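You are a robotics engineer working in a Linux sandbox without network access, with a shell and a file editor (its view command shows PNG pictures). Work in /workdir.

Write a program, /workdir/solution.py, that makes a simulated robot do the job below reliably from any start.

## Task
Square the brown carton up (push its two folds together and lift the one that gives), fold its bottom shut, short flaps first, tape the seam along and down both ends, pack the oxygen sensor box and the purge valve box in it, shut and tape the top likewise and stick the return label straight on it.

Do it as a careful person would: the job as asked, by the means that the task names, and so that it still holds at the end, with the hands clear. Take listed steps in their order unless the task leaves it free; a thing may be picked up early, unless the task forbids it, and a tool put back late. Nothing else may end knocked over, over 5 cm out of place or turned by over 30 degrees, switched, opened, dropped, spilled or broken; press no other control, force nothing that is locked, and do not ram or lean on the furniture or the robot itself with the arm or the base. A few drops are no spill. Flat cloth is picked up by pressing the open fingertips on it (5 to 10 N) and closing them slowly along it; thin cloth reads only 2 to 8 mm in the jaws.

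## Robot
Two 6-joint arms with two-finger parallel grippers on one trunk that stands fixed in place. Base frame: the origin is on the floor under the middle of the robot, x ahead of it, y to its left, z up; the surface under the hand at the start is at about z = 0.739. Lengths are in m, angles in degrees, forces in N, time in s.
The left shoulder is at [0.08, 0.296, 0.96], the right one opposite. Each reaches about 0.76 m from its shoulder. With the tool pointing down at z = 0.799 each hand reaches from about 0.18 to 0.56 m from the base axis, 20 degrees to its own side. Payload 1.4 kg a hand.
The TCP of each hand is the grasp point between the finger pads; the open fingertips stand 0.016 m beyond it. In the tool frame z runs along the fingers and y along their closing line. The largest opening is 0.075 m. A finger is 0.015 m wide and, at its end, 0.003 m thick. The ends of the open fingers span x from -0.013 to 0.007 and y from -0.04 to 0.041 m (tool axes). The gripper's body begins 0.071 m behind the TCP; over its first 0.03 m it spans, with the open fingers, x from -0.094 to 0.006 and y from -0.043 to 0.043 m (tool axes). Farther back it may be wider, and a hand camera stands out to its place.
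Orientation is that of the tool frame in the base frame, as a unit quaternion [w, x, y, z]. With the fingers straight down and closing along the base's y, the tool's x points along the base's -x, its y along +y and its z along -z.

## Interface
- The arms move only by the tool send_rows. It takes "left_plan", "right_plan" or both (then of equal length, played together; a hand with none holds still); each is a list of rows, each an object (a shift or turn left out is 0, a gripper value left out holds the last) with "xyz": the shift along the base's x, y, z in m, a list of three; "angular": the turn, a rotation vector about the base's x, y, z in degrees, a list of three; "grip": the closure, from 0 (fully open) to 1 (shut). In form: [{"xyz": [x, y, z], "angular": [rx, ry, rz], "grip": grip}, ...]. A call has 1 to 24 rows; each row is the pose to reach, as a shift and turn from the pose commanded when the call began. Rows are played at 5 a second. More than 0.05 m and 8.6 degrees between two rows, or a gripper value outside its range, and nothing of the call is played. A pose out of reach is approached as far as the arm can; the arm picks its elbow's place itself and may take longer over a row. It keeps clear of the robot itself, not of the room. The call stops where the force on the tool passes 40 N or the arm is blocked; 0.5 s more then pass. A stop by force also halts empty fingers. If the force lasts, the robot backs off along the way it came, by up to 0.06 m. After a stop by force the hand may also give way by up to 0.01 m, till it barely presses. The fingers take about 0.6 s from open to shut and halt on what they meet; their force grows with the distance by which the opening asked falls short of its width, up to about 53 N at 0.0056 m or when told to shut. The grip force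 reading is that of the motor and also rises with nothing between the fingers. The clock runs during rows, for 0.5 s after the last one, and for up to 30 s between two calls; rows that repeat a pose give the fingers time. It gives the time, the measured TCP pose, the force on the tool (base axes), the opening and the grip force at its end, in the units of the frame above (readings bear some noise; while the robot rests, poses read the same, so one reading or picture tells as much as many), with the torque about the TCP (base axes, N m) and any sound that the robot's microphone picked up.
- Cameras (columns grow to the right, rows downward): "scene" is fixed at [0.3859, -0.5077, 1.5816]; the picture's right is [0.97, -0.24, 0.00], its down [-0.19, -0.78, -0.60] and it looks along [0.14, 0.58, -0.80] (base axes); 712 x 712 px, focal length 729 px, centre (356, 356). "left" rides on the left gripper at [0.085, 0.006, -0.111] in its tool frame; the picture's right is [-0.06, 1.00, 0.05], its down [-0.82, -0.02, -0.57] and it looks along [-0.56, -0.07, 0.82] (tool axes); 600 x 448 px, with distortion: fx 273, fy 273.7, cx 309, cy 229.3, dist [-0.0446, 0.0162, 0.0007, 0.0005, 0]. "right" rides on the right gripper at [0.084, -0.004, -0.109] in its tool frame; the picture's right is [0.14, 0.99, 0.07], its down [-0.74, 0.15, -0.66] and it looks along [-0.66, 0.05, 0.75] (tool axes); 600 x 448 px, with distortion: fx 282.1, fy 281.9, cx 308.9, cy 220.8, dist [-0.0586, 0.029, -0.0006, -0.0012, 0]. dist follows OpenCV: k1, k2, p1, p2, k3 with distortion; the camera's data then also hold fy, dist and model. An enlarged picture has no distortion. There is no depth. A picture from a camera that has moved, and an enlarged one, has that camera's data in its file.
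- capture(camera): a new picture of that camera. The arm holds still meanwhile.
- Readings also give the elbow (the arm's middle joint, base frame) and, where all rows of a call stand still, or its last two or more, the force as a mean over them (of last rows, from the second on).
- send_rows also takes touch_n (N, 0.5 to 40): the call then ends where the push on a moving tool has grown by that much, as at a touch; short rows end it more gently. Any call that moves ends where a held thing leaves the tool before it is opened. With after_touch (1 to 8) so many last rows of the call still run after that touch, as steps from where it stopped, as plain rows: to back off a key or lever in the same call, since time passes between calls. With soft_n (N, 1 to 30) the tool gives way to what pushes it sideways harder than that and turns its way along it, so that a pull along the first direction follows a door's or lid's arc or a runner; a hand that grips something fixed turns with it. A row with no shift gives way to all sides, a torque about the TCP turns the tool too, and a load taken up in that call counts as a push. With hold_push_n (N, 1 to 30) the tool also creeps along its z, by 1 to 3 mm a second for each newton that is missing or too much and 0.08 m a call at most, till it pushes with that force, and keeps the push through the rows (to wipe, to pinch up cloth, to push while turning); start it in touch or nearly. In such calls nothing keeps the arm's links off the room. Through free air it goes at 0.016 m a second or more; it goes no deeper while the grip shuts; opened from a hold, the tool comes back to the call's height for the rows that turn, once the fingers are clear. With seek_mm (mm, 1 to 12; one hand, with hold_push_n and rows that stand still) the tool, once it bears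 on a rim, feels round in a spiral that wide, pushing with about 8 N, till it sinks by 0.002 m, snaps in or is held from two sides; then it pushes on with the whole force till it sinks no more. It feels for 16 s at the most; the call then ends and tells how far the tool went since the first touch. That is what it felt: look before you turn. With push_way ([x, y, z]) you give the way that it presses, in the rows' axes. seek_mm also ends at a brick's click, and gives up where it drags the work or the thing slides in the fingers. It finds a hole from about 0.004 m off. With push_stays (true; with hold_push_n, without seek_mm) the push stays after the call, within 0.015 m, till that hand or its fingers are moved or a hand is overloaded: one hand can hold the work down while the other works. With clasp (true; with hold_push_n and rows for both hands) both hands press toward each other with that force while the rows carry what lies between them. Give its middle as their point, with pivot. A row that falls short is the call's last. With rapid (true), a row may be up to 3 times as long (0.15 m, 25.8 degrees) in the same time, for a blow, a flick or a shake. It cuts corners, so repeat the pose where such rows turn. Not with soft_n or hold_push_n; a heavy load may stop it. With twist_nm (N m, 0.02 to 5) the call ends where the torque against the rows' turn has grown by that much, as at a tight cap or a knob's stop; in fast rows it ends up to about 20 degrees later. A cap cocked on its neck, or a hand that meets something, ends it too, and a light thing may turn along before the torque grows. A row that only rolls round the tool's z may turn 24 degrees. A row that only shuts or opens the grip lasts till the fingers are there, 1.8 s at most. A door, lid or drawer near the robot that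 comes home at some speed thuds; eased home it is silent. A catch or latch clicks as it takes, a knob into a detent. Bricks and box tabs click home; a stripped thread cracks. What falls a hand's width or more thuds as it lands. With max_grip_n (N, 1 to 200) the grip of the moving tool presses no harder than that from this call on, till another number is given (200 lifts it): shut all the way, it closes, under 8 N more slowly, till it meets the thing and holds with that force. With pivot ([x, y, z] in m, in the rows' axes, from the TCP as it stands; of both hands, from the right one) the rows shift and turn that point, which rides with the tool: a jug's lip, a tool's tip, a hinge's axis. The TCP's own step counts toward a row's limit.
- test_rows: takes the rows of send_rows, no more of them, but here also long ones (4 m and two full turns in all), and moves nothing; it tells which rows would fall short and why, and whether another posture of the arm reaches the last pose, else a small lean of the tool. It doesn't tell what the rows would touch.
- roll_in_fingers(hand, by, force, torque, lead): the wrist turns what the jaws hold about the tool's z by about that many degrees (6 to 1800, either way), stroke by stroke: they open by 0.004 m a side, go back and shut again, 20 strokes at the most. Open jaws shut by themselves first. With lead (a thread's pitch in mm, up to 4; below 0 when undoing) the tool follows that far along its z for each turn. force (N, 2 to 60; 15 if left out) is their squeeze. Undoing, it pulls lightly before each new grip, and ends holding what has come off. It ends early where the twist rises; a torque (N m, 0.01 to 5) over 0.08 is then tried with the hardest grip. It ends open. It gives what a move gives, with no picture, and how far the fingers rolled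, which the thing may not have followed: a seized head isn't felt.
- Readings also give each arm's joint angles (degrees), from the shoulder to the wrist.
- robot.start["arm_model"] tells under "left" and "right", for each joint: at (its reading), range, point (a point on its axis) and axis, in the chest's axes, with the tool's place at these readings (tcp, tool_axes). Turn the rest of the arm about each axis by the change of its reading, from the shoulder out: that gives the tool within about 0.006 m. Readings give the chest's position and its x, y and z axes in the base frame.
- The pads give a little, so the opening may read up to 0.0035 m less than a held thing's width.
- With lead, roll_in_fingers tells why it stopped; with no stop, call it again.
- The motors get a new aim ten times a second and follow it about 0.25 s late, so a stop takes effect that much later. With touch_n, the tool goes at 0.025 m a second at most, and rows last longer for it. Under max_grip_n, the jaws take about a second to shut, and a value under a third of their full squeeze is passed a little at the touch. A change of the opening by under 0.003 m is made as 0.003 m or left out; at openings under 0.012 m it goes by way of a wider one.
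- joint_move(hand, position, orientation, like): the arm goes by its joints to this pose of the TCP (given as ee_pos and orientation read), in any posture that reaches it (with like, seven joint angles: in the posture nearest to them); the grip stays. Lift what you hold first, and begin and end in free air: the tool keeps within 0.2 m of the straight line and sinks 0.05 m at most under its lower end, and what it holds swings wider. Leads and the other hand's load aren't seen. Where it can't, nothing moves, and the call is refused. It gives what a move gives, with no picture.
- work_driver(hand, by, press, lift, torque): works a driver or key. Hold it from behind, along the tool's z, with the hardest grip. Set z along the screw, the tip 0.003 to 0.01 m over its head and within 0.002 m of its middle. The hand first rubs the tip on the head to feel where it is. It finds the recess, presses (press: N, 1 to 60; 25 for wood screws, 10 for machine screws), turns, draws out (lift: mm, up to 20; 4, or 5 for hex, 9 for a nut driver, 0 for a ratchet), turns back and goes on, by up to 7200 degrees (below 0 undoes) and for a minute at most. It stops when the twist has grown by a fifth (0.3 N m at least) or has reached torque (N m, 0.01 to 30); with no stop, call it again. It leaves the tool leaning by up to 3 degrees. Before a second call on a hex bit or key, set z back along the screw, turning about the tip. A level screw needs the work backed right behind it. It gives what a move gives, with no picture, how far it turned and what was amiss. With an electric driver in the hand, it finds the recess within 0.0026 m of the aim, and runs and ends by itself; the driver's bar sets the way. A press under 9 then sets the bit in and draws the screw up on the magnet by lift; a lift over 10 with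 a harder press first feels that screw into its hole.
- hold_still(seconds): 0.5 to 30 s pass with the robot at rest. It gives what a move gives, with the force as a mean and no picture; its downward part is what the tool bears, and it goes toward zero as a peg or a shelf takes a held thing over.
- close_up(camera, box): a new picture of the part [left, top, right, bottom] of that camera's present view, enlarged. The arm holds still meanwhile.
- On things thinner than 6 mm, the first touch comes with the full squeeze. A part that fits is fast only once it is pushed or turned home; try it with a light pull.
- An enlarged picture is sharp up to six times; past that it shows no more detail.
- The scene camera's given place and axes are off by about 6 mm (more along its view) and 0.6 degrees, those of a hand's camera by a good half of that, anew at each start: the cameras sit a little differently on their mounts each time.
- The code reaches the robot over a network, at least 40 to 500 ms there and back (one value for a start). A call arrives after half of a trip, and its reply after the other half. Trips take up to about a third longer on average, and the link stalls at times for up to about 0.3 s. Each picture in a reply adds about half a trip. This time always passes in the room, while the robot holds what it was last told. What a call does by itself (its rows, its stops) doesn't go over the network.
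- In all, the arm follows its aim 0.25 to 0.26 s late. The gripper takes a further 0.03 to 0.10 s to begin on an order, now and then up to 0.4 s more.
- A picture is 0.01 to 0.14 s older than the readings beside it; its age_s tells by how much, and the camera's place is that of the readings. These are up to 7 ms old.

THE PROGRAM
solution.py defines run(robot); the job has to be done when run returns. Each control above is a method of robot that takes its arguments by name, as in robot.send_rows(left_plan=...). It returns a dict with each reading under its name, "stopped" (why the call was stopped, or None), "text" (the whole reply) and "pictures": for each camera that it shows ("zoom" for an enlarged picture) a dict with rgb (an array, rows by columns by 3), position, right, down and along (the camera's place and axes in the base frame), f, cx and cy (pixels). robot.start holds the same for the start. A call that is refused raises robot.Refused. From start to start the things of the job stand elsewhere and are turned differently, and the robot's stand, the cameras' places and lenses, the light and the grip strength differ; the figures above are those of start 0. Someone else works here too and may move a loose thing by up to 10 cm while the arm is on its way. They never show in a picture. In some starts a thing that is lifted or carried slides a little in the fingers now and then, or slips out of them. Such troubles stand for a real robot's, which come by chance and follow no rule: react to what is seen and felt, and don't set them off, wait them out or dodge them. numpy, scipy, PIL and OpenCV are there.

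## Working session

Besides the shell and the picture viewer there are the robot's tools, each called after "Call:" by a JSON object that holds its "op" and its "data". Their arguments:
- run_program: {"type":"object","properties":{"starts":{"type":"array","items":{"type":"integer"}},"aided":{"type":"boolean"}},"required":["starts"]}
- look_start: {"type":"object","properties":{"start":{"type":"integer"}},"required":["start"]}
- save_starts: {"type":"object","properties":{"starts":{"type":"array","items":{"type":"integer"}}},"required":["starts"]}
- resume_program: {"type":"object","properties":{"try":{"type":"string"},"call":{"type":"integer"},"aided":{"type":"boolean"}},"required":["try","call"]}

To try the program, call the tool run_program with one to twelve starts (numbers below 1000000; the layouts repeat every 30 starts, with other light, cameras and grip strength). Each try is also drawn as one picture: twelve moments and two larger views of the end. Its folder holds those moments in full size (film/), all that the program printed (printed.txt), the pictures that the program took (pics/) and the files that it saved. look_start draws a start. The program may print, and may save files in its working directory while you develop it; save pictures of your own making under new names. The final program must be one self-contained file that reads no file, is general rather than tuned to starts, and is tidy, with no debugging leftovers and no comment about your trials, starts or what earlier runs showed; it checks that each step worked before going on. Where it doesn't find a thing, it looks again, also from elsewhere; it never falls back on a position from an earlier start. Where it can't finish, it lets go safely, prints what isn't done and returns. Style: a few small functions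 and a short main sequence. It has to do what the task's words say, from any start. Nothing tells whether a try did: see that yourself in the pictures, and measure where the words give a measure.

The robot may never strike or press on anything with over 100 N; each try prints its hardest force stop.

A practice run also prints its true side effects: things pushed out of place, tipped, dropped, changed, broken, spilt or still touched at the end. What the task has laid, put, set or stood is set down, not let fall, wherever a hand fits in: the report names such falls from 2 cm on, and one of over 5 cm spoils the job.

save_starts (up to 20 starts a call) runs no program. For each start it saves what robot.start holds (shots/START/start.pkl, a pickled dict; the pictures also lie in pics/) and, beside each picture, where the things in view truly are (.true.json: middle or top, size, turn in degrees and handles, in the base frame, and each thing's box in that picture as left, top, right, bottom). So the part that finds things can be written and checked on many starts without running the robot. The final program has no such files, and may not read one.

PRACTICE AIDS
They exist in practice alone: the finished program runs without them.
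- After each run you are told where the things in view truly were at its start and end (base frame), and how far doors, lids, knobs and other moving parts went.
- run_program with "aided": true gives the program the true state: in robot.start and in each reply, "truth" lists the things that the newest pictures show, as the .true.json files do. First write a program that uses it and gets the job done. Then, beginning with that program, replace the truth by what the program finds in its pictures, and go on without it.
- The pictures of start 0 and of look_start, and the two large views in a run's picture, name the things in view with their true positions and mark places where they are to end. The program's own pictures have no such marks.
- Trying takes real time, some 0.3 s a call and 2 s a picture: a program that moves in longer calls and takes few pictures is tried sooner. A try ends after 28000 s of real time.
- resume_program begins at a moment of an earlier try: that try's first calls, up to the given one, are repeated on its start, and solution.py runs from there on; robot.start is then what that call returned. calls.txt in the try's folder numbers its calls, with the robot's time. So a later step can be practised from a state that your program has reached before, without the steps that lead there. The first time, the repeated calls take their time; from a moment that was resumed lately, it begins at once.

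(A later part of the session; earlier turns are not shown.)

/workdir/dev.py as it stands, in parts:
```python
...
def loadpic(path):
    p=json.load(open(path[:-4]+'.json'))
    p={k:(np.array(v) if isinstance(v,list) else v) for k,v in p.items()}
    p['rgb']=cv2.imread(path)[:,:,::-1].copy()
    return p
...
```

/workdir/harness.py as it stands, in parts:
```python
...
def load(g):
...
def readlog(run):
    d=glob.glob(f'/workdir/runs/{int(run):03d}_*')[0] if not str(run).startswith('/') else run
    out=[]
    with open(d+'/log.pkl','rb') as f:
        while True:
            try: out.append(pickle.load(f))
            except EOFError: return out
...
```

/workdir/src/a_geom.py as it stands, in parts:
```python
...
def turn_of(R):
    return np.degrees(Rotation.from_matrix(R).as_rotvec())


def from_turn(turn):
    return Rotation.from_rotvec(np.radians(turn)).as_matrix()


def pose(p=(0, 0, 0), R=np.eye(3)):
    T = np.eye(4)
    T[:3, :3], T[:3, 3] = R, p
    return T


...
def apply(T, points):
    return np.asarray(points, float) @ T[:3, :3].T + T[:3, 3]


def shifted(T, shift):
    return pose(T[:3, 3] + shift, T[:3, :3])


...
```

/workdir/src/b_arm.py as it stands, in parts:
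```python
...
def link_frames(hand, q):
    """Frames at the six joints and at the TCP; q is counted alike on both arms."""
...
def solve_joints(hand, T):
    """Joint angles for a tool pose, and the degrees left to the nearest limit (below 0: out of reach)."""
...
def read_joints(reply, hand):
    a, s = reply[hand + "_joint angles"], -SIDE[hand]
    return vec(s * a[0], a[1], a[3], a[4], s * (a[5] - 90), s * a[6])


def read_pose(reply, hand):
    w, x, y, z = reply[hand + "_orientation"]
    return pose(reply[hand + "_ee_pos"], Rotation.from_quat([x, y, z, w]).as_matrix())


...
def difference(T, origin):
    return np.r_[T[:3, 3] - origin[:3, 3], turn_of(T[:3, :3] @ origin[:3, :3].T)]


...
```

View /workdir/tmp/s.png

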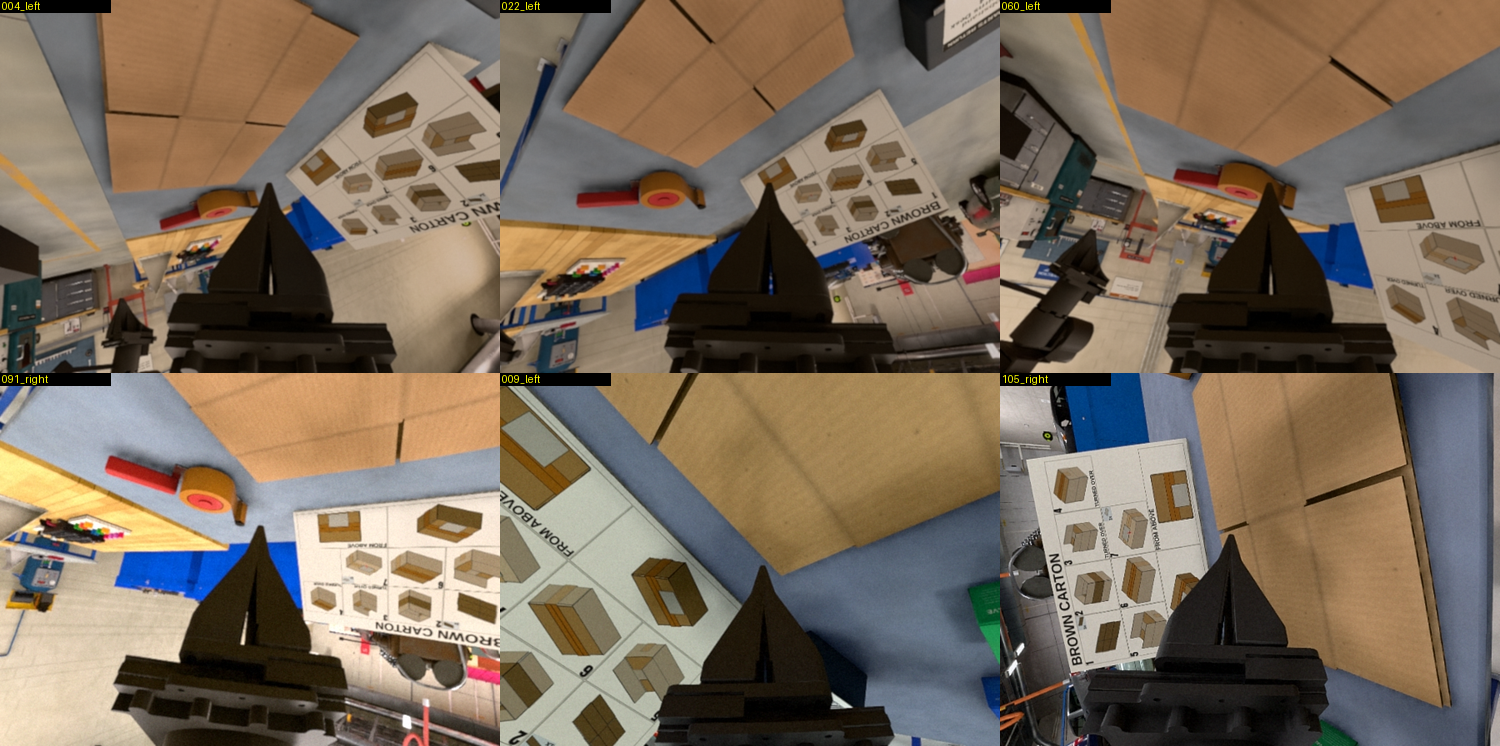

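```bash
cd /workdir && cat > tmp/ba.py <<'EOF'
import sys,glob,pickle; sys.path.insert(0,'/workdir')
import harness,dev; harness.load(globals())
import scipy.sparse as sp
run=sys.argv[1]; s=int(run.split('start')[1])
log=harness.readlog('/workdir/runs/'+run)
pics=[]; last=None; prevq={}
files=sorted(f for f in glob.glob(f'/workdir/runs/{run}/pics/*.png') if '/000_' not in f and 'scene' not in f)
k=0; hist=[]
for l in log:
    if 'left_ee_pos' in l['reply']: last=l; hist.append(l)
    if l['name']=='capture' and l['args']['camera']!='scene':
        p=dev.loadpic(files[k]); k+=1; h=l['args']['camera']
        p['hand']=h; p['q']=read_joints(last['reply'],h); p['T']=read_pose(last['reply'],h); p['aimed']=last['aimed'][h]
        p['C']=pose(p['position'],Rotation.from_matrix(np.column_stack([p['right'],p['down'],p['along']])).as_matrix()); p['file']=files[k-1]
        pics.append(p)
print(len(pics),len(files))
sift=cv2.SIFT_create(2500,contrastThreshold=0.02)
for p in pics:
    g=cv2.cvtColor(p['rgb'],cv2.COLOR_RGB2GRAY); m=np.full(g.shape,255,np.uint8)
    cv2.fillPoly(m,[np.array([[315,170],[430,320],[490,380],[490,448],[120,448],[120,330],[210,300]])],0)
    kp,d=sift.detectAndCompute(g,m); uv=np.array([k.pt for k in kp])+0.5-0.25
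    K=np.array([[p['f'],0,p['cx']],[0,p['fy'],p['cy']],[0,0,1]])
    n=cv2.undistortPointsIter(uv[:,None],K,p['dist'].astype(float),None,None,(3,30,1e-9))[:,0]
    p['n']=n; p['d']=np.sqrt(d/d.sum(1,keepdims=True)); p['ray']=np.c_[n,np.ones(len(n))]; p['ray']/=np.linalg.norm(p['ray'],axis=1,keepdims=True)
pairs=[]
for i,a in enumerate(pics):
    for j,b in enumerate(pics[:i]):
        S=a['d']@b['d'].T; o=np.argsort(-S,1)[:,:2]; r=np.arange(len(S))
        d1=np.sqrt(np.maximum(2-2*S[r,o[:,0]],0)); d2=np.sqrt(2-2*S[r,o[:,1]])
        ok=(d1<0.75*d2)&(S.argmax(0)[o[:,0]]==r); ia=r[ok]; ib=o[ok,0]
        if len(ia)<15: continue
        E,m=cv2.findEssentialMat(a['n'][ia],b['n'][ib],np.eye(3),cv2.USAC_MAGSAC,0.999,1.0/275)
        if m is None or m.sum()<15: continue
        m=m[:,0]>0; pairs.append((i,j,ia[m],ib[m]))
print(len(pairs),np.median([len(p[2]) for p in pairs]))
for p in pics: del p['d']
pickle.dump((pics,pairs),open(f'/workdir/tmp/ba_{s}.pkl','wb'))
EOF
time python3 tmp/ba.py 015_start0 & time python3 tmp/ba.py 015_start16; wait
```

```text
44 44
807 43.0
44 44
625 37.0
real	0m44.453s
user	0m43.345s
sys	0m0.728s

real	0m44.878s
user	1m27.838s
sys	0m1.103s
```

```bash
cd /workdir && cat > tmp/ba2.py <<'EOF'
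import sys,glob,pickle; sys.path.insert(0,'/workdir')
import harness,dev; harness.load(globals())
s=int(sys.argv[1]); pics,pairs=pickle.load(open(f'/workdir/tmp/ba_{s}.pkl','rb'))
I=np.concatenate([[p[0]]*len(p[2]) for p in pairs]); J=np.concatenate([[p[1]]*len(p[2]) for p in pairs])
RA=np.concatenate([pics[p[0]]['ray'][p[2]] for p in pairs]); RB=np.concatenate([pics[p[1]]['ray'][p[3]] for p in pairs])
W=np.concatenate([[min(1,(60/len(p[2]))**.5)]*len(p[2]) for p in pairs])
N=len(pics); Rs=np.array([p['C'][:3,:3] for p in pics]); Ps=np.array([p['C'][:3,3] for p in pics]); R0=Rs.copy(); P0=Ps.copy()
import scipy.sparse as sp
def res(a,b,t):
    t=t/np.linalg.norm(t,axis=1,keepdims=True); ta=np.cross(t,a); tb=np.cross(t,b)
    return (ta*b).sum(1)/np.sqrt((ta**2).sum(1)+(tb**2).sum(1)+1e-4)*275
for it in range(30):
    a=np.einsum('nij,nj->ni',Rs[I],RA); b=np.einsum('nij,nj->ni',Rs[J],RB); t=Ps[I]-Ps[J]
    r=res(a,b,t); e=1e-6; cols=[]
    for k in range(3): cols.append((res(a,b,t+e*np.eye(3)[k])-r)/e)
    for k in range(3): cols.append((res(a+e*np.cross(np.eye(3)[k],a),b,t)-r)/e)
    cols+= [-c for c in cols[:3]]
    for k in range(3): cols.append((res(a,b+e*np.cross(np.eye(3)[k],b),t)-r)/e)
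    sc=max(0.3,20*0.7**it); w=W/np.sqrt(1+(r/sc)**2)/sc
    Jm=sp.csr_matrix(((np.array(cols).T*w[:,None]).ravel(),(np.repeat(np.arange(len(r)),12),np.c_[I[:,None]*6+np.arange(6),J[:,None]*6+np.arange(6)].ravel())),shape=(len(r),6*N))
    H=(Jm.T@Jm).toarray(); g=Jm.T@(r*w)
    x=np.c_[Ps-P0,Rotation.from_matrix(Rs@R0.transpose(0,2,1)).as_rotvec()].ravel(); pw=np.tile([1/0.01]*3+[1/0.07]*3,N)**2
    d=-np.linalg.solve(H+np.diag(pw),g+pw*x).reshape(N,6)
    Ps+=d[:,:3]; Rs=Rotation.from_rotvec(d[:,3:]).as_matrix()@Rs
print('med res',np.median(abs(r)))
for k,p in enumerate(pics):
    p['Ct']=pose(Ps[k],Rs[k]); Tt=p['Ct']@inv(p['C'])@p['T']; p['Tt']=Tt
    print(p['file'][-13:-4],p['q'].round(),'dq',(solve_joints(p['hand'],Tt)[0]-p['q']).round(1),'dp',(1000*(Tt[:3,3]-p['T'][:3,3])).round(),'dr tool',turn_of(p['T'][:3,:3].T@Tt[:3,:3]).round(1))
pickle.dump((pics,pairs),open(f'/workdir/tmp/ba_{s}.pkl','wb'))
EOF
python3 tmp/ba2.py 0
```

```text
med res 0.1383286517972873
/004_left [-32.   5. 119.  14.   6.  29.] dq [ 0.   0.5 -0.4  1.3 -0.8  0.9] dp [-1.  4. -4.] dr tool [0.1 1.6 0.7]
/009_left [-41.  22. 104.  19.   5. -91.] dq [-0.1  0.8 -2.   2.5 -1.5  1. ] dp [ 3.  2. -1.] dr tool [-1.4 -1.4  1. ]
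/014_left [-35.  19.  74.  64.  13. -73.] dq [-0.2  2.1 -3.6  2.9 -1.3  1.2] dp [ 3.  1. -1.] dr tool [-1.8 -0.8  1.1]
/016_left [-37.  21.  75.  63.  16. -75.] dq [ 0.1  1.9 -3.5  3.  -1.3  1.3] dp [ 5.  3. -0.] dr tool [-1.6 -1.   0.9]
/018_left [-34.  18.  72.  66.  12. -72.] dq [-0.3  2.  -3.3  2.7 -1.3  1.2] dp [ 3.  1. -2.] dr tool [-1.8 -0.7  1.1]
/022_left [-52.  24.  67.  63. -21. -13.] dq [ 0.2  0.7 -1.3  1.6 -0.6  1.5] dp [2. 5. 1.] dr tool [-0.9  0.8  1.7]
/027_left [-26.  32. 116. -15.  14. -91.] dq [-1.   0.2 -1.4  2.7 -1.9  0.5] dp [-1. -3. -3.] dr tool [-1.5 -1.3  0.7]
/033_left [-17.  -4. 126.  12.  21.  10.] dq [-0.5  0.9 -0.2  0.7 -1.   0.5] dp [-1. -0. -6.] dr tool [-0.4  1.5  0.4]
/035_left [-14.  -2. 124.  10.  24.  13.] dq [-0.5  0.8 -0.2  0.8 -1.   0.6] dp [-1.  0. -7.] dr tool [-0.3  1.5  0.3]
/037_left [-17.  -5. 127.  13.  21.  10.] dq [-0.2  0.7 -0.3  0.8 -0.9  0.7] dp [-1.  2. -6.] dr tool [-0.6  1.4  0.3]
/041_left [-29.  32.  66.  66.  25.  31.] dq [ 0.2  1.2 -2.1  2.6 -0.8  1.6] dp [ 1.  5. -1.] dr tool [0.1 1.7 0.7]
/046_left [-38.  16. 135. -16.  -4. -80.] dq [-0.6  0.4 -1.5  2.6 -1.7  0.6] dp [ 1.  0. -2.] dr tool [-1.7 -0.9  1.1]
/051_left [-23.  41.  77.  42.  25. -61.] dq [-0.6  1.2 -2.3  2.4 -1.2  0.7] dp [-1. -2. -2.] dr tool [-1.8 -0.2  0.7]
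/054_left [-26.  40.  79.  46.  23. -58.] dq [-0.4  1.2 -2.1  2.2 -1.4  0.8] dp [-0.  0. -3.] dr tool [-1.8 -0.3  0.6]
/056_left [-22.  42.  76.  42.  26. -60.] dq [-0.7  1.2 -2.4  2.5 -1.2  0.9] dp [-2. -2. -3.] dr tool [-1.9 -0.2  0.7]
/060_left [-33.  47.  64.  36.  28.  15.] dq [-0.   0.5 -0.6  1.6 -0.8  1. ] dp [-1.  4. -5.] dr tool [-0.5  1.5  0.2]
/065_left [-38.  15. 102.  29.  14.  10.] dq [ 0.1  0.5 -0.6  1.6 -0.7  1.2] dp [ 0.  5. -3.] dr tool [-0.5  1.4  0.8]
/071_left [ -39.   46.   63.   54.    8. -102.] dq [-0.3  2.5 -5.2  4.3 -1.6  1. ] dp [ 3.  1. -1.] dr tool [-1.2 -1.8  1. ]
/073_left [ -42.   49.   60.   52.    5. -105.] dq [-0.1  2.5 -5.3  4.5 -1.4  1.2] dp [ 3.  2. -1.] dr tool [-1.3 -1.7  1.1]
/075_left [ -39.   47.   63.   55.    8. -102.] dq [-0.4  2.2 -4.6  4.  -1.3  1.1] dp [ 1. -0. -1.] dr tool [-1.4 -1.6  1.3]
/079_left [-36.  27. 126. -14.  10. -91.] dq [-0.8  0.1 -1.8  3.2 -1.7  0.6] dp [-0. -2. -2.] dr tool [-1.6 -1.3  0.9]
/084_left [-31.  19. 133. -15.  16. -82.] dq [-0.9  0.1 -1.3  2.5 -1.9  0.4] dp [ 0. -2. -2.] dr tool [-1.6 -1.   0.7]
091_right [ 39.   9. 103.  58.  35.  70.] dq [ 0.9 -0.3  0.2  0.6  0.4  0.6] dp [-4.  2.  1.] dr tool [-0.  -0.2 -0.4]
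096_right [-12.  -6. 122.  36. -35.  -0.] dq [ 0.7 -1.1 -0.4  0.8  1.1 -0.5] dp [-1.  1.  5.] dr tool [ 0.8 -0.2 -1.3]
100_right [ 16.  28.  81.  56. -30. -32.] dq [ 0.2 -0.1 -0.  -0.2  0.8 -0.3] dp [ 1. -0.  0.] dr tool [ 0.7  0.2 -0.6]
103_right [ 13.  30.  83.  59. -27. -35.] dq [ 0.5 -0.2 -0.1 -0.2  0.7 -0.3] dp [1. 1. 1.] dr tool [ 0.8  0.2 -0.9]
105_right [ 17.  28.  80.  56. -30. -32.] dq [ 0.2  0.2 -0.4  0.   0.8 -0.4] dp [ 2. -0. -1.] dr tool [ 0.7  0.4 -0.6]
109_right [ -0.  33.  88.  53. -34. -38.] dq [ 0.3 -0.8  0.7 -0.4  0.8 -0.5] dp [-1. -1.  1.] dr tool [ 1.   0.3 -0.9]
113_right [25.  6. 96. 50. -2. 68.] dq [ 1.2 -0.1 -0.2  0.4  1.1  0.3] dp [-3.  4.  1.] dr tool [ 0.2 -0.5 -0.7]
118_right [ -3.  45.  73.  53. -42.  37.] dq [ 0.4 -1.5  2.2 -1.4  1.1 -0.4] dp [-5.  2. -1.] dr tool [ 0.7 -0.6 -1.1]
120_right [ -1.  44.  74.  56. -41.  33.] dq [ 0.4 -1.7  2.7 -1.5  1.   0.1] dp [-6.  1. -1.] dr tool [ 0.7 -0.8 -0.7]
122_right [ -4.  46.  71.  53. -43.  37.] dq [ 0.6 -1.5  2.5 -1.6  0.9 -0.5] dp [-5.  3. -2.] dr tool [ 0.7 -0.5 -1.4]
126_right [53. 49. 71. 66. 34. -3.] dq [-0.2 -0.8  1.1 -0.7 -0.2 -0.5] dp [-0. -2.  1.] dr tool [-0.2 -0.2 -0.2]
131_right [  2.  -9. 113.  49. -39. -42.] dq [ 0.7  0.3 -1.5  0.7  1.  -0.2] dp [3. 2. 5.] dr tool [ 0.5  0.4 -1.1]
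135_right [ 20.  44.  59.  68.  -4. -27.] dq [-0.1 -0.1  0.1 -0.1  0.5 -0.6] dp [ 1. -2.  1.] dr tool [ 0.5  0.1 -0.5]
138_right [ 17.  48.  61.  72.  -1. -24.] dq [ 0.2 -0.6  0.8 -0.3  0.6 -0.5] dp [-1. -0.  1.] dr tool [ 0.6 -0.1 -0.7]
140_right [ 21.  45.  57.  68.  -4. -27.] dq [-0.1 -0.2  0.6 -0.4  0.5 -0.5] dp [ 0. -2. -1.] dr tool [ 0.5  0.2 -0.4]
144_right [-18.   5. 128.  23. -46.  36.] dq [ 0.9 -2.1  0.6  0.5  1.4 -0.2] dp [-4.  4.  4.] dr tool [ 0.7 -0.7 -1.5]
148_right [ 31.   8. 118.  22.   6. -44.] dq [-0.2 -0.1 -1.1  1.1 -0.1 -0.7] dp [ 3. -1.  6.] dr tool [ 0.1 -0.  -0.6]
153_right [  0.  34.  73.  67. -41. -57.] dq [ 0.5 -0.3  0.  -0.6  1.   0. ] dp [2. 1. 1.] dr tool [ 0.7  0.6 -0.9]
155_right [ -3.  33.  69.  70. -44. -55.] dq [ 0.7 -0.3  0.1 -0.7  1.   0. ] dp [ 2.  3. -0.] dr tool [ 0.6  0.6 -1. ]
157_right [  1.  35.  72.  67. -41. -58.] dq [ 0.3 -0.2 -0.2 -0.3  0.9  0. ] dp [ 2. -0.  1.] dr tool [ 0.8  0.5 -0.7]
161_right [ 30.  16. 106.  41.  12. 100.] dq [ 0.9 -0.4  0.1  0.6  0.4  0.4] dp [-5.  3.  1.] dr tool [ 0.1 -0.1 -0.5]
165_right [43. 26. 84. 62. 42. 65.] dq [ 0.4 -0.2  0.4  0.3  0.1  0.3] dp [-3.  0. -0.] dr tool [ 0.1 -0.  -0.3]
```

```bash
cd /workdir && python3 tmp/ba2.py 16 | awk 'NR==1||NR%4==0' && cat > tmp/ba3.py <<'EOF'
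import sys,glob,pickle; sys.path.insert(0,'/workdir')
import harness,dev; harness.load(globals())
MASS=[(1,1.4,vec(0,0,0.13)),(2,1.0,vec(0.12,0,0.05)),(3,0.45,vec(0.06,0,0.03)),(4,0.4,vec(0.03,0,0)),(6,0.65,vec(-0.03,0,-0.09))]
def grav(h,q):
    F=link_frames(h,q); ax=[F[0][:3,2],F[1][:3,1],F[2][:3,1],F[3][:3,1],-F[4][:3,2],F[5][:3,0]]
    t=np.zeros(6)
    for k,m,c in MASS:
        P=apply(F[k],c)
        for j in range(min(k,5)+1): t[j]+=np.cross(P-F[j][:3,3],-9.81*m*Z)@ax[j]
    return t
for s in (0,16):
    pics,pairs=pickle.load(open(f'/workdir/tmp/ba_{s}.pkl','rb'))
    for p in pics: p['g']=grav(p['hand'],p['q']); p['lag']=solve_joints(p['hand'],p['aimed'])[0]-p['q']
    for use in ('o','oe','oeg','oegb','oegbl'):
        def res(x,show=False):
            G=pose(x[:3],from_turn(x[3:6])); out=[]
            for p in pics:
                y=x[7:].reshape(2,-1)[HANDS.index(p['hand'])]
                q=p['q']+y[:6]+('g' in use)*y[12:18]*p['g']+('b' in use)*y[18:24]*np.tanh(p['g']/0.05)+('l' in use)*y[24:30]*np.tanh(p['lag']/0.2)
                T=link_frames(p['hand'],q)[-1]@inv(link_frames(p['hand'],p['q'])[-1])@p['C']
                if 'e' in use: T=T@pose(y[6:9]/1000,from_turn(y[9:12]))
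                Ct=p['Ct'].copy(); Ct[:3,3]=(Ct[:3,3]-[.3,0,1])*(1+x[6]); Ct=shifted(G@Ct,[.3,0,1])
                d=difference(T,Ct); out.append(np.r_[d[:3]*1000/0.5,d[3:]/0.05])
            if show: return np.array(out)*([.5]*3+[.05]*3)
            return np.r_[np.ravel(out),(x[7:].reshape(2,-1)/np.r_[[1.5]*6,[3]*3,[.4]*3,[.1,.1,.1,1,1,1],[.5]*12]).ravel()]
        x=least_squares(res,np.zeros(67),loss='soft_l1',max_nfev=12).x
        print(s,use,'rms',res(x,True).std(0).round(2),'G',x[:7])
        if len(use)>=3 and len(use)!=4:
          for y in x[7:].reshape(2,-1): print('   off',y[:6].round(2),'eye',y[6:12].round(1),'g',y[12:18].round(2),'b',y[18:24].round(2),'l',y[24:].round(2))
print(np.array([p['g'] for p in pics])[::6])
EOF
python3 tmp/ba3.py
```

```text
med res 0.14114524766333233
/014_left [-29.  44.  56.  53.  27. -95.] dq [-0.6  1.9 -2.8  1.6 -0.   1.5] dp [-1. -6. -4.] dr tool [-0.8  0.1  1.8]
/028_left [-40.  12. 117.  11.  -1. -86.] dq [-0.4  0.9 -1.3  0.8  0.2  1.7] dp [-1. -4. -1.] dr tool [-0.2  0.5  2. ]
/042_left [-39.  42.  75.  37.  20. -76.] dq [-0.6  0.9 -1.4  1.  -0.1  1.6] dp [-3. -3. -2.] dr tool [-0.6  0.3  1.9]
/056_left [-57.  27.  84.  32.   3.  -5.] dq [ 0.2 -0.1  0.7  0.1  0.3  1.9] dp [ 0.  4. -4.] dr tool [0.1 0.7 1.7]
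/074_left [-39.  27.  91.  26.  15. -10.] dq [-0.1  0.6 -0.2  0.3  0.   1.8] dp [-0.  1. -4.] dr tool [-0.1  0.7  1.6]
091_right [ 20.   3. 122.  18.  -7.   5.] dq [ 0.3 -1.1  0.6 -0.3  0.3 -3.4] dp [-1. -1.  3.] dr tool [ 0.  -0.7 -3.7]
105_right [ 54.  27. 123.  23.  58. -12.] dq [ 0.8  0.2 -1.9  3.6 -1.1 -1.5] dp [-2.  6.  4.] dr tool [-1.3  0.1 -3.6]
121_right [ -4.   6. 105.  48. -25. -15.] dq [ 0.2 -1.8  1.8 -1.5  0.  -3. ] dp [-2. -0.  1.] dr tool [ 0.3 -1.3 -3.8]
136_right [31. 36. 86. 66. 37. 57.] dq [ 0.7 -0.  -0.2  0.6 -1.  -2.4] dp [-5.  4.  1.] dr tool [-0.7  0.7 -3.3]
148_right [-22.  22.  92.  70. -36. -36.] dq [ 0.1 -2.4  3.2 -3.1 -0.6 -2.7] dp [-0.  1. -2.] dr tool [ 0.5 -1.8 -4. ]
161_right [ 12.  -5. 130.  22.  -5. -61.] dq [ 1.  -1.  -0.5  1.2 -0.1 -2.8] dp [0. 6. 7.] dr tool [-0.  -0.7 -3.7]
0 o rms [2.01 2.01 1.23 0.22 0.14 0.18] G [-0.002  0.004 -0.006  0.911 -0.67   0.82   0.   ]
0 oe rms [0.9  0.84 0.81 0.1  0.13 0.16] G [-0.002  0.004 -0.003  0.851 -0.766  0.873  0.006]
0 oeg rms [2.48 2.67 1.78 0.23 0.21 0.2 ] G [-0.002  0.002 -0.004 -0.102  0.151  0.42   0.003]
   off [-0.01  0.12 -0.02  0.34 -0.93  0.27] eye [-0.1 -0.  -0.  -0.3 -0.2  0.4] g [0.   0.02 0.11 0.35 0.16 0.01] b [ 0.  0.  0. -0.  0. -0.] l [-0. -0. -0. -0.  0. -0.]
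   off [ 0.42 -0.05 -0.01 -0.36  0.4  -0.37] eye [ 0.  -0.1 -0.   0.1  0.  -0.5] g [-0.    0.04  0.01 -0.06  0.34  0.03] b [0. 0. 0. 0. 0. 0.] l [0. 0. 0. 0. 0. 0.]
0 oegb rms [2.35 2.7  2.29 0.46 0.25 0.28] G [-0.001  0.    -0.004 -0.066  0.231 -0.019  0.   ]
0 oegbl rms [1.97 1.95 1.29 0.13 0.11 0.13] G [-0.002  0.002 -0.004  0.281  0.009  0.58   0.001]
   off [-0.01  0.12 -0.12  0.42 -1.07  0.18] eye [-0.2 -0.1 -0.1 -0.3 -0.4  0.5] g [-0.    0.01  0.11  0.3  -0.04  0.  ] b [ 0.    0.12 -0.11  0.42  0.3   0.12] l [-0.21 -0.   -0.02 -0.   -0.04 -0.03]
   off [ 0.76 -0.07 -0.02 -0.65  0.19 -0.29] eye [-0.  -0.3 -0.  -0.1 -0.  -0.2] g [-0.    0.04  0.09  0.05  0.24  0.03] b [ 0.   -0.06 -0.02 -0.27  0.27  0.33] l [-0.23 -0.04 -0.08 -0.02 -0.09 -0.04]
16 o rms [2.01 2.8  2.72 0.16 0.4  0.31] G [-0.    -0.001 -0.003  0.134 -0.492  1.311  0.009]
16 oe rms [2.78 2.62 2.85 0.14 0.4  0.31] G [-0.001 -0.001  0.001 -0.013 -0.487  1.126  0.007]
16 oeg rms [3.9  2.99 3.54 0.32 0.69 0.45] G [-0.002 -0.     0.001 -0.104  0.129  0.196  0.   ]
   off [-0.44 -0.07 -0.02  0.04  0.06  0.63] eye [ 0.  -0.  -0.   0.1 -0.3  0.5] g [-0.    0.02  0.05 -0.02  0.1   0.02] b [-0.  0. -0.  0. -0.  0.] l [ 0. -0.  0.  0. -0. -0.]
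   off [ 0.75 -0.15  0.05 -0.14 -0.26 -1.78] eye [-0.1 -0.  -0.  -0.   0.9 -1.2] g [ 0.   -0.07 -0.   -0.25  0.07 -0.  ] b [0. 0. 0. 0. 0. 0.] l [0. 0. 0. 0. 0. 0.]
16 oegb rms [3.27 2.82 3.4  0.3  0.63 0.36] G [-0.002  0.    -0.    -0.056  0.088  0.672  0.003]
16 oegbl rms [4.19 2.93 3.88 0.55 1.07 0.44] G [-0.003 -0.    -0.    -0.073  0.17   0.148 -0.001]
   off [-0.48 -0.03 -0.01  0.02  0.11  0.59] eye [ 0.  -0.  -0.   0.1 -0.3  0.5] g [ 0.    0.02  0.06 -0.01  0.02  0.02] b [ 0.   -0.03 -0.01  0.02  0.1   0.26] l [-0.18 -0.07 -0.02 -0.   -0.07  0.04]
   off [ 0.58 -0.07  0.03 -0.06 -0.11 -1.03] eye [-0.1 -0.  -0.  -0.1  0.5 -0.7] g [-0.   -0.06  0.01 -0.14  0.03 -0.01] b [ 0.   -0.07  0.03 -0.2   0.09 -0.05] l [-0.08 -0.    0.06 -0.09  0.06  0.08]
[[ 0.     7.728  5.87   1.096  0.081 -0.022]
 [ 0.     7.423  5.72   1.142 -0.058  0.057]
 [ 0.     9.838  5.96   1.003 -0.031  0.009]
 [ 0.     9.599  5.861  0.989 -0.141  0.028]
 [ 0.     7.649  3.835  0.2   -0.518  0.075]
 [ 0.     6.482  5.547  0.593  0.223 -0.027]
 [ 0.     9.491  4.624 -0.139 -0.295  0.039]
 [ 0.     4.981  5.672  0.97  -0.02   0.039]]
```

```bash
cd /workdir && python3 - <<'EOF'
s=open('tmp/ba3.py').read()
s=s.replace("x=least_squares(res,np.zeros(67),loss='soft_l1',max_nfev=12).x","""x=np.zeros(67); r=res(x); Jm=np.array([(res(x+1e-5*e)-r)/1e-5 for e in np.eye(67)]).T
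        for it in range(8): r=res(x); w=1/np.sqrt(1+(r/3)**2)**.5 if it>1 else 1+0*r; x=x-np.linalg.lstsq(Jm*w[:,None],r*w,rcond=None)[0]""")
s=s.replace("print(np.array([p['g'] for p in pics])[::6])","")
open('tmp/ba3.py','w').write(s)
EOF
python3 tmp/ba3.py
```

```text
0 o rms [1.98 2.03 1.21 0.21 0.15 0.18] G [-0.002  0.004 -0.006  0.884 -0.631  0.894  0.   ]
0 oe rms [0.76 0.81 0.77 0.1  0.1  0.16] G [-0.002  0.004 -0.005  0.889 -0.675  0.997  0.007]
0 oeg rms [0.65 0.73 0.73 0.06 0.07 0.15] G [-0.003  0.005 -0.005  0.846 -0.321  0.991  0.01 ]
   off [ 0.53  0.16  0.6   1.07 -1.9   0.97] eye [-2.2 -2.4 -4.1 -0.3 -0.2  0.1] g [ 0.    0.04 -0.06  0.09  0.52  2.77] b [-0.  0.  0. -0. -0.  0.] l [-0. -0. -0. -0. -0.  0.]
   off [ 1.12 -0.13 -0.06 -1.34 -0.23 -0.34] eye [-2.3 -4.5 -0.5 -0.  -0.1 -0. ] g [0.   0.06 0.01 0.49 0.66 3.3 ] b [ 0.  0. -0. -0.  0.  0.] l [0. 0. 0. 0. 0. 0.]
0 oegb rms [0.64 0.74 0.75 0.05 0.07 0.15] G [-0.003  0.005 -0.005  0.84  -0.33   1.008  0.009]
0 oegbl rms [0.45 0.57 0.69 0.05 0.06 0.07] G [-0.002  0.004 -0.006  0.867 -0.276  1.016  0.007]
   off [ 0.48  0.38  0.19  1.01 -1.85  1.  ] eye [-2.5 -1.8 -3.7 -0.3 -0.2  0.1] g [-0.    0.03 -0.01  0.02  0.09  0.67] b [0.   0.04 0.02 0.11 0.14 0.02] l [-0.16 -0.04 -0.01 -0.03 -0.03 -0.03]
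   off [ 1.17  0.04 -0.27 -1.3  -0.25 -0.41] eye [-2.4 -4.5 -0.2 -0.  -0.1 -0. ] g [0.   0.05 0.03 0.36 0.17 1.07] b [-0.    0.   -0.03  0.06  0.18  0.03] l [-0.2  -0.04 -0.01 -0.   -0.04 -0.04]
16 o rms [1.99 2.77 2.68 0.17 0.4  0.31] G [-0.001 -0.    -0.002  0.18  -0.486  1.384  0.008]
16 oe rms [1.38 1.7  2.14 0.12 0.38 0.31] G [-0.002  0.001  0.     0.25  -0.633  1.525  0.023]
16 oeg rms [1.22 1.7  2.01 0.1  0.36 0.3 ] G [-0.002  0.001 -0.001  0.226 -0.162  1.449  0.025]
   off [ 0.28  0.59  0.29 -0.28 -0.58  0.9 ] eye [-2.2 -2.4 -6.4  0.2 -0.1  0.1] g [-0.    0.03 -0.08  0.03  0.88  1.66] b [-0. -0. -0.  0.  0.  0.] l [-0. -0.  0. -0.  0. -0.]
   off [ 0.24  0.33  0.18 -1.26 -0.89 -4.45] eye [-1.7 -1.1 -4.4 -0.3  0.1 -0.1] g [ 0.    0.04 -0.1   0.71  0.83  2.51] b [ 0.  0. -0.  0. -0.  0.] l [ 0.  0. -0.  0.  0.  0.]
16 oegb rms [1.21 1.7  2.01 0.09 0.35 0.3 ] G [-0.002  0.001 -0.001  0.227 -0.231  1.431  0.024]
16 oegbl rms [1.14 1.61 2.02 0.09 0.35 0.27] G [-0.002  0.    -0.002  0.197 -0.166  1.382  0.021]
   off [ 0.28  0.58  0.06 -0.26 -0.55  0.98] eye [-2.2 -2.8 -5.   0.2 -0.1  0.1] g [-0.    0.03 -0.05  0.05  0.25  0.52] b [ 0.    0.06  0.01 -0.03  0.11 -0.01] l [-0.19 -0.03 -0.01 -0.01 -0.06 -0.03]
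   off [ 0.19  0.23 -0.16 -1.38 -0.9  -4.42] eye [-1.6 -0.9 -3.7 -0.3  0.1 -0.1] g [-0.    0.06  0.    0.38  0.36  0.56] b [ 0.    0.03 -0.02  0.13  0.18  0.08] l [-0.18 -0.04  0.02  0.01 -0.03 -0.02]
```

```bash
cd /workdir && cat > tmp/fric.py <<'EOF'
import sys,glob,pickle; sys.path.insert(0,'/workdir')
import harness,dev; harness.load(globals())
exec(open('/workdir/tmp/ba3.py').read().split('for s in')[0].split('harness.load(globals())')[1])
for run in ('015_start0','015_start16'):
    log=[l for l in harness.readlog('/workdir/runs/'+run) if l['name']=='send_rows']
    for h in HANDS:
        D=[]
        for a,b in zip(log,log[1:]):
            if h+'_plan' not in b['args'] or 'out of reach' in b['reply']['text']: continue
            qa=solve_joints(h,read_pose(a['reply'],h))[0]; qb=read_joints(b['reply'],h); qc=solve_joints(h,b['aimed'][h])[0]
            D.append((qc-qb,qb-qa,grav(h,qb)))
        lag,dq,g=map(np.array,zip(*D))
        print(run,h,len(D),sum('out of reach' in l['reply']['text'] for l in log))
        for j in range(6):
            for name,m in (('slow',(abs(dq[:,j])>0.5)&(abs(dq[:,j])<5)),('fast',abs(dq[:,j])>10)):
                s=np.sign(dq[m,j]); A=np.c_[s,s*abs(g[m,j]),g[m,j]] if j in(1,2,3) else np.c_[s,np.ones(len(s))]
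                x=np.linalg.lstsq(A,lag[m,j],rcond=None)[0]; print('  j',j+1,name,m.sum(),x.round(3),'mean d',(lag[m,j]*s).mean().round(2),'res',(lag[m,j]-A@x).std().round(2),end='')
            print()
EOF
python3 tmp/fric.py
```

```text
015_start0 left 43 0
  j 1 slow 29 [ 0.256 -0.014] mean d 0.26 res 0.1  j 1 fast 7 [ 0.283 -0.031] mean d 0.29 res 0.06
  j 2 slow 30 [ 0.466  0.037 -0.015] mean d 0.78 res 0.14  j 2 fast 9 [ 0.032  0.088 -0.027] mean d 0.75 res 0.12
  j 3 slow 28 [ 0.226  0.043 -0.017] mean d 0.46 res 0.14  j 3 fast 11 [ 0.115  0.088 -0.007] mean d 0.6 res 0.23
  j 4 slow 29 [0.19  0.303 0.023] mean d 0.47 res 0.19  j 4 fast 10 [0.241 0.292 0.039] mean d 0.5 res 0.21
  j 5 slow 32 [0.396 0.016] mean d 0.4 res 0.15  j 5 fast 6 [0.531 0.048] mean d 0.51 res 0.11
  j 6 slow 28 [0.521 0.012] mean d 0.52 res 0.15  j 6 fast 13 [0.503 0.021] mean d 0.51 res 0.14
015_start0 right 43 0
  j 1 slow 28 [0.239 0.062] mean d 0.24 res 0.08  j 1 fast 15 [0.217 0.021] mean d 0.22 res 0.12
  j 2 slow 31 [ 0.137  0.07  -0.021] mean d 0.69 res 0.19  j 2 fast 11 [0.325 0.046 0.002] mean d 0.69 res 0.14
  j 3 slow 28 [-1.074  0.295 -0.008] mean d 0.49 res 0.26  j 3 fast 11 [ 3.175 -0.486 -0.021] mean d 0.56 res 0.2
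  j 4 slow 32 [ 0.265  0.279 -0.115] mean d 0.41 res 0.26  j 4 fast 10 [0.059 0.57  0.311] mean d 0.27 res 0.13
  j 5 slow 29 [0.54  0.035] mean d 0.54 res 0.17  j 5 fast 13 [ 0.603 -0.084] mean d 0.6 res 0.12
  j 6 slow 28 [0.35  0.106] mean d 0.35 res 0.19  j 6 fast 14 [0.41  0.047] mean d 0.4 res 0.14
015_start16 left 43 0
  j 1 slow 29 [0.287 0.028] mean d 0.29 res 0.08  j 1 fast 9 [0.257 0.047] mean d 0.26 res 0.07
  j 2 slow 29 [ 0.333  0.052 -0.017] mean d 0.81 res 0.16  j 2 fast 12 [ 0.234  0.071 -0.02 ] mean d 0.78 res 0.12
  j 3 slow 28 [-0.613  0.199 -0.014] mean d 0.51 res 0.27  j 3 fast 10 [-0.817  0.243  0.005] mean d 0.56 res 0.41
  j 4 slow 31 [-0.122  0.571 -0.044] mean d 0.45 res 0.21  j 4 fast 12 [-0.138  0.634  0.073] mean d 0.43 res 0.29
  j 5 slow 32 [0.392 0.04 ] mean d 0.39 res 0.15  j 5 fast 9 [0.386 0.086] mean d 0.38 res 0.13
  j 6 slow 30 [0.373 0.004] mean d 0.37 res 0.13  j 6 fast 12 [ 0.385 -0.053] mean d 0.38 res 0.12
015_start16 right 43 0
  j 1 slow 29 [ 0.261 -0.018] mean d 0.26 res 0.09  j 1 fast 13 [ 0.222 -0.059] mean d 0.23 res 0.11
  j 2 slow 32 [ 0.212  0.056 -0.02 ] mean d 0.6 res 0.15  j 2 fast 7 [0.17  0.055 0.002] mean d 0.58 res 0.08
  j 3 slow 30 [0.324 0.047 0.003] mean d 0.56 res 0.22  j 3 fast 11 [-0.268  0.157  0.   ] mean d 0.52 res 0.18
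  j 4 slow 30 [ 0.272  0.178 -0.125] mean d 0.35 res 0.24  j 4 fast 11 [0.262 0.26  0.028] mean d 0.37 res 0.19
  j 5 slow 29 [0.614 0.007] mean d 0.61 res 0.17  j 5 fast 12 [0.653 0.014] mean d 0.66 res 0.24
  j 6 slow 29 [ 0.44  -0.044] mean d 0.44 res 0.16  j 6 fast 13 [ 0.46  -0.007] mean d 0.46 res 0.13
```

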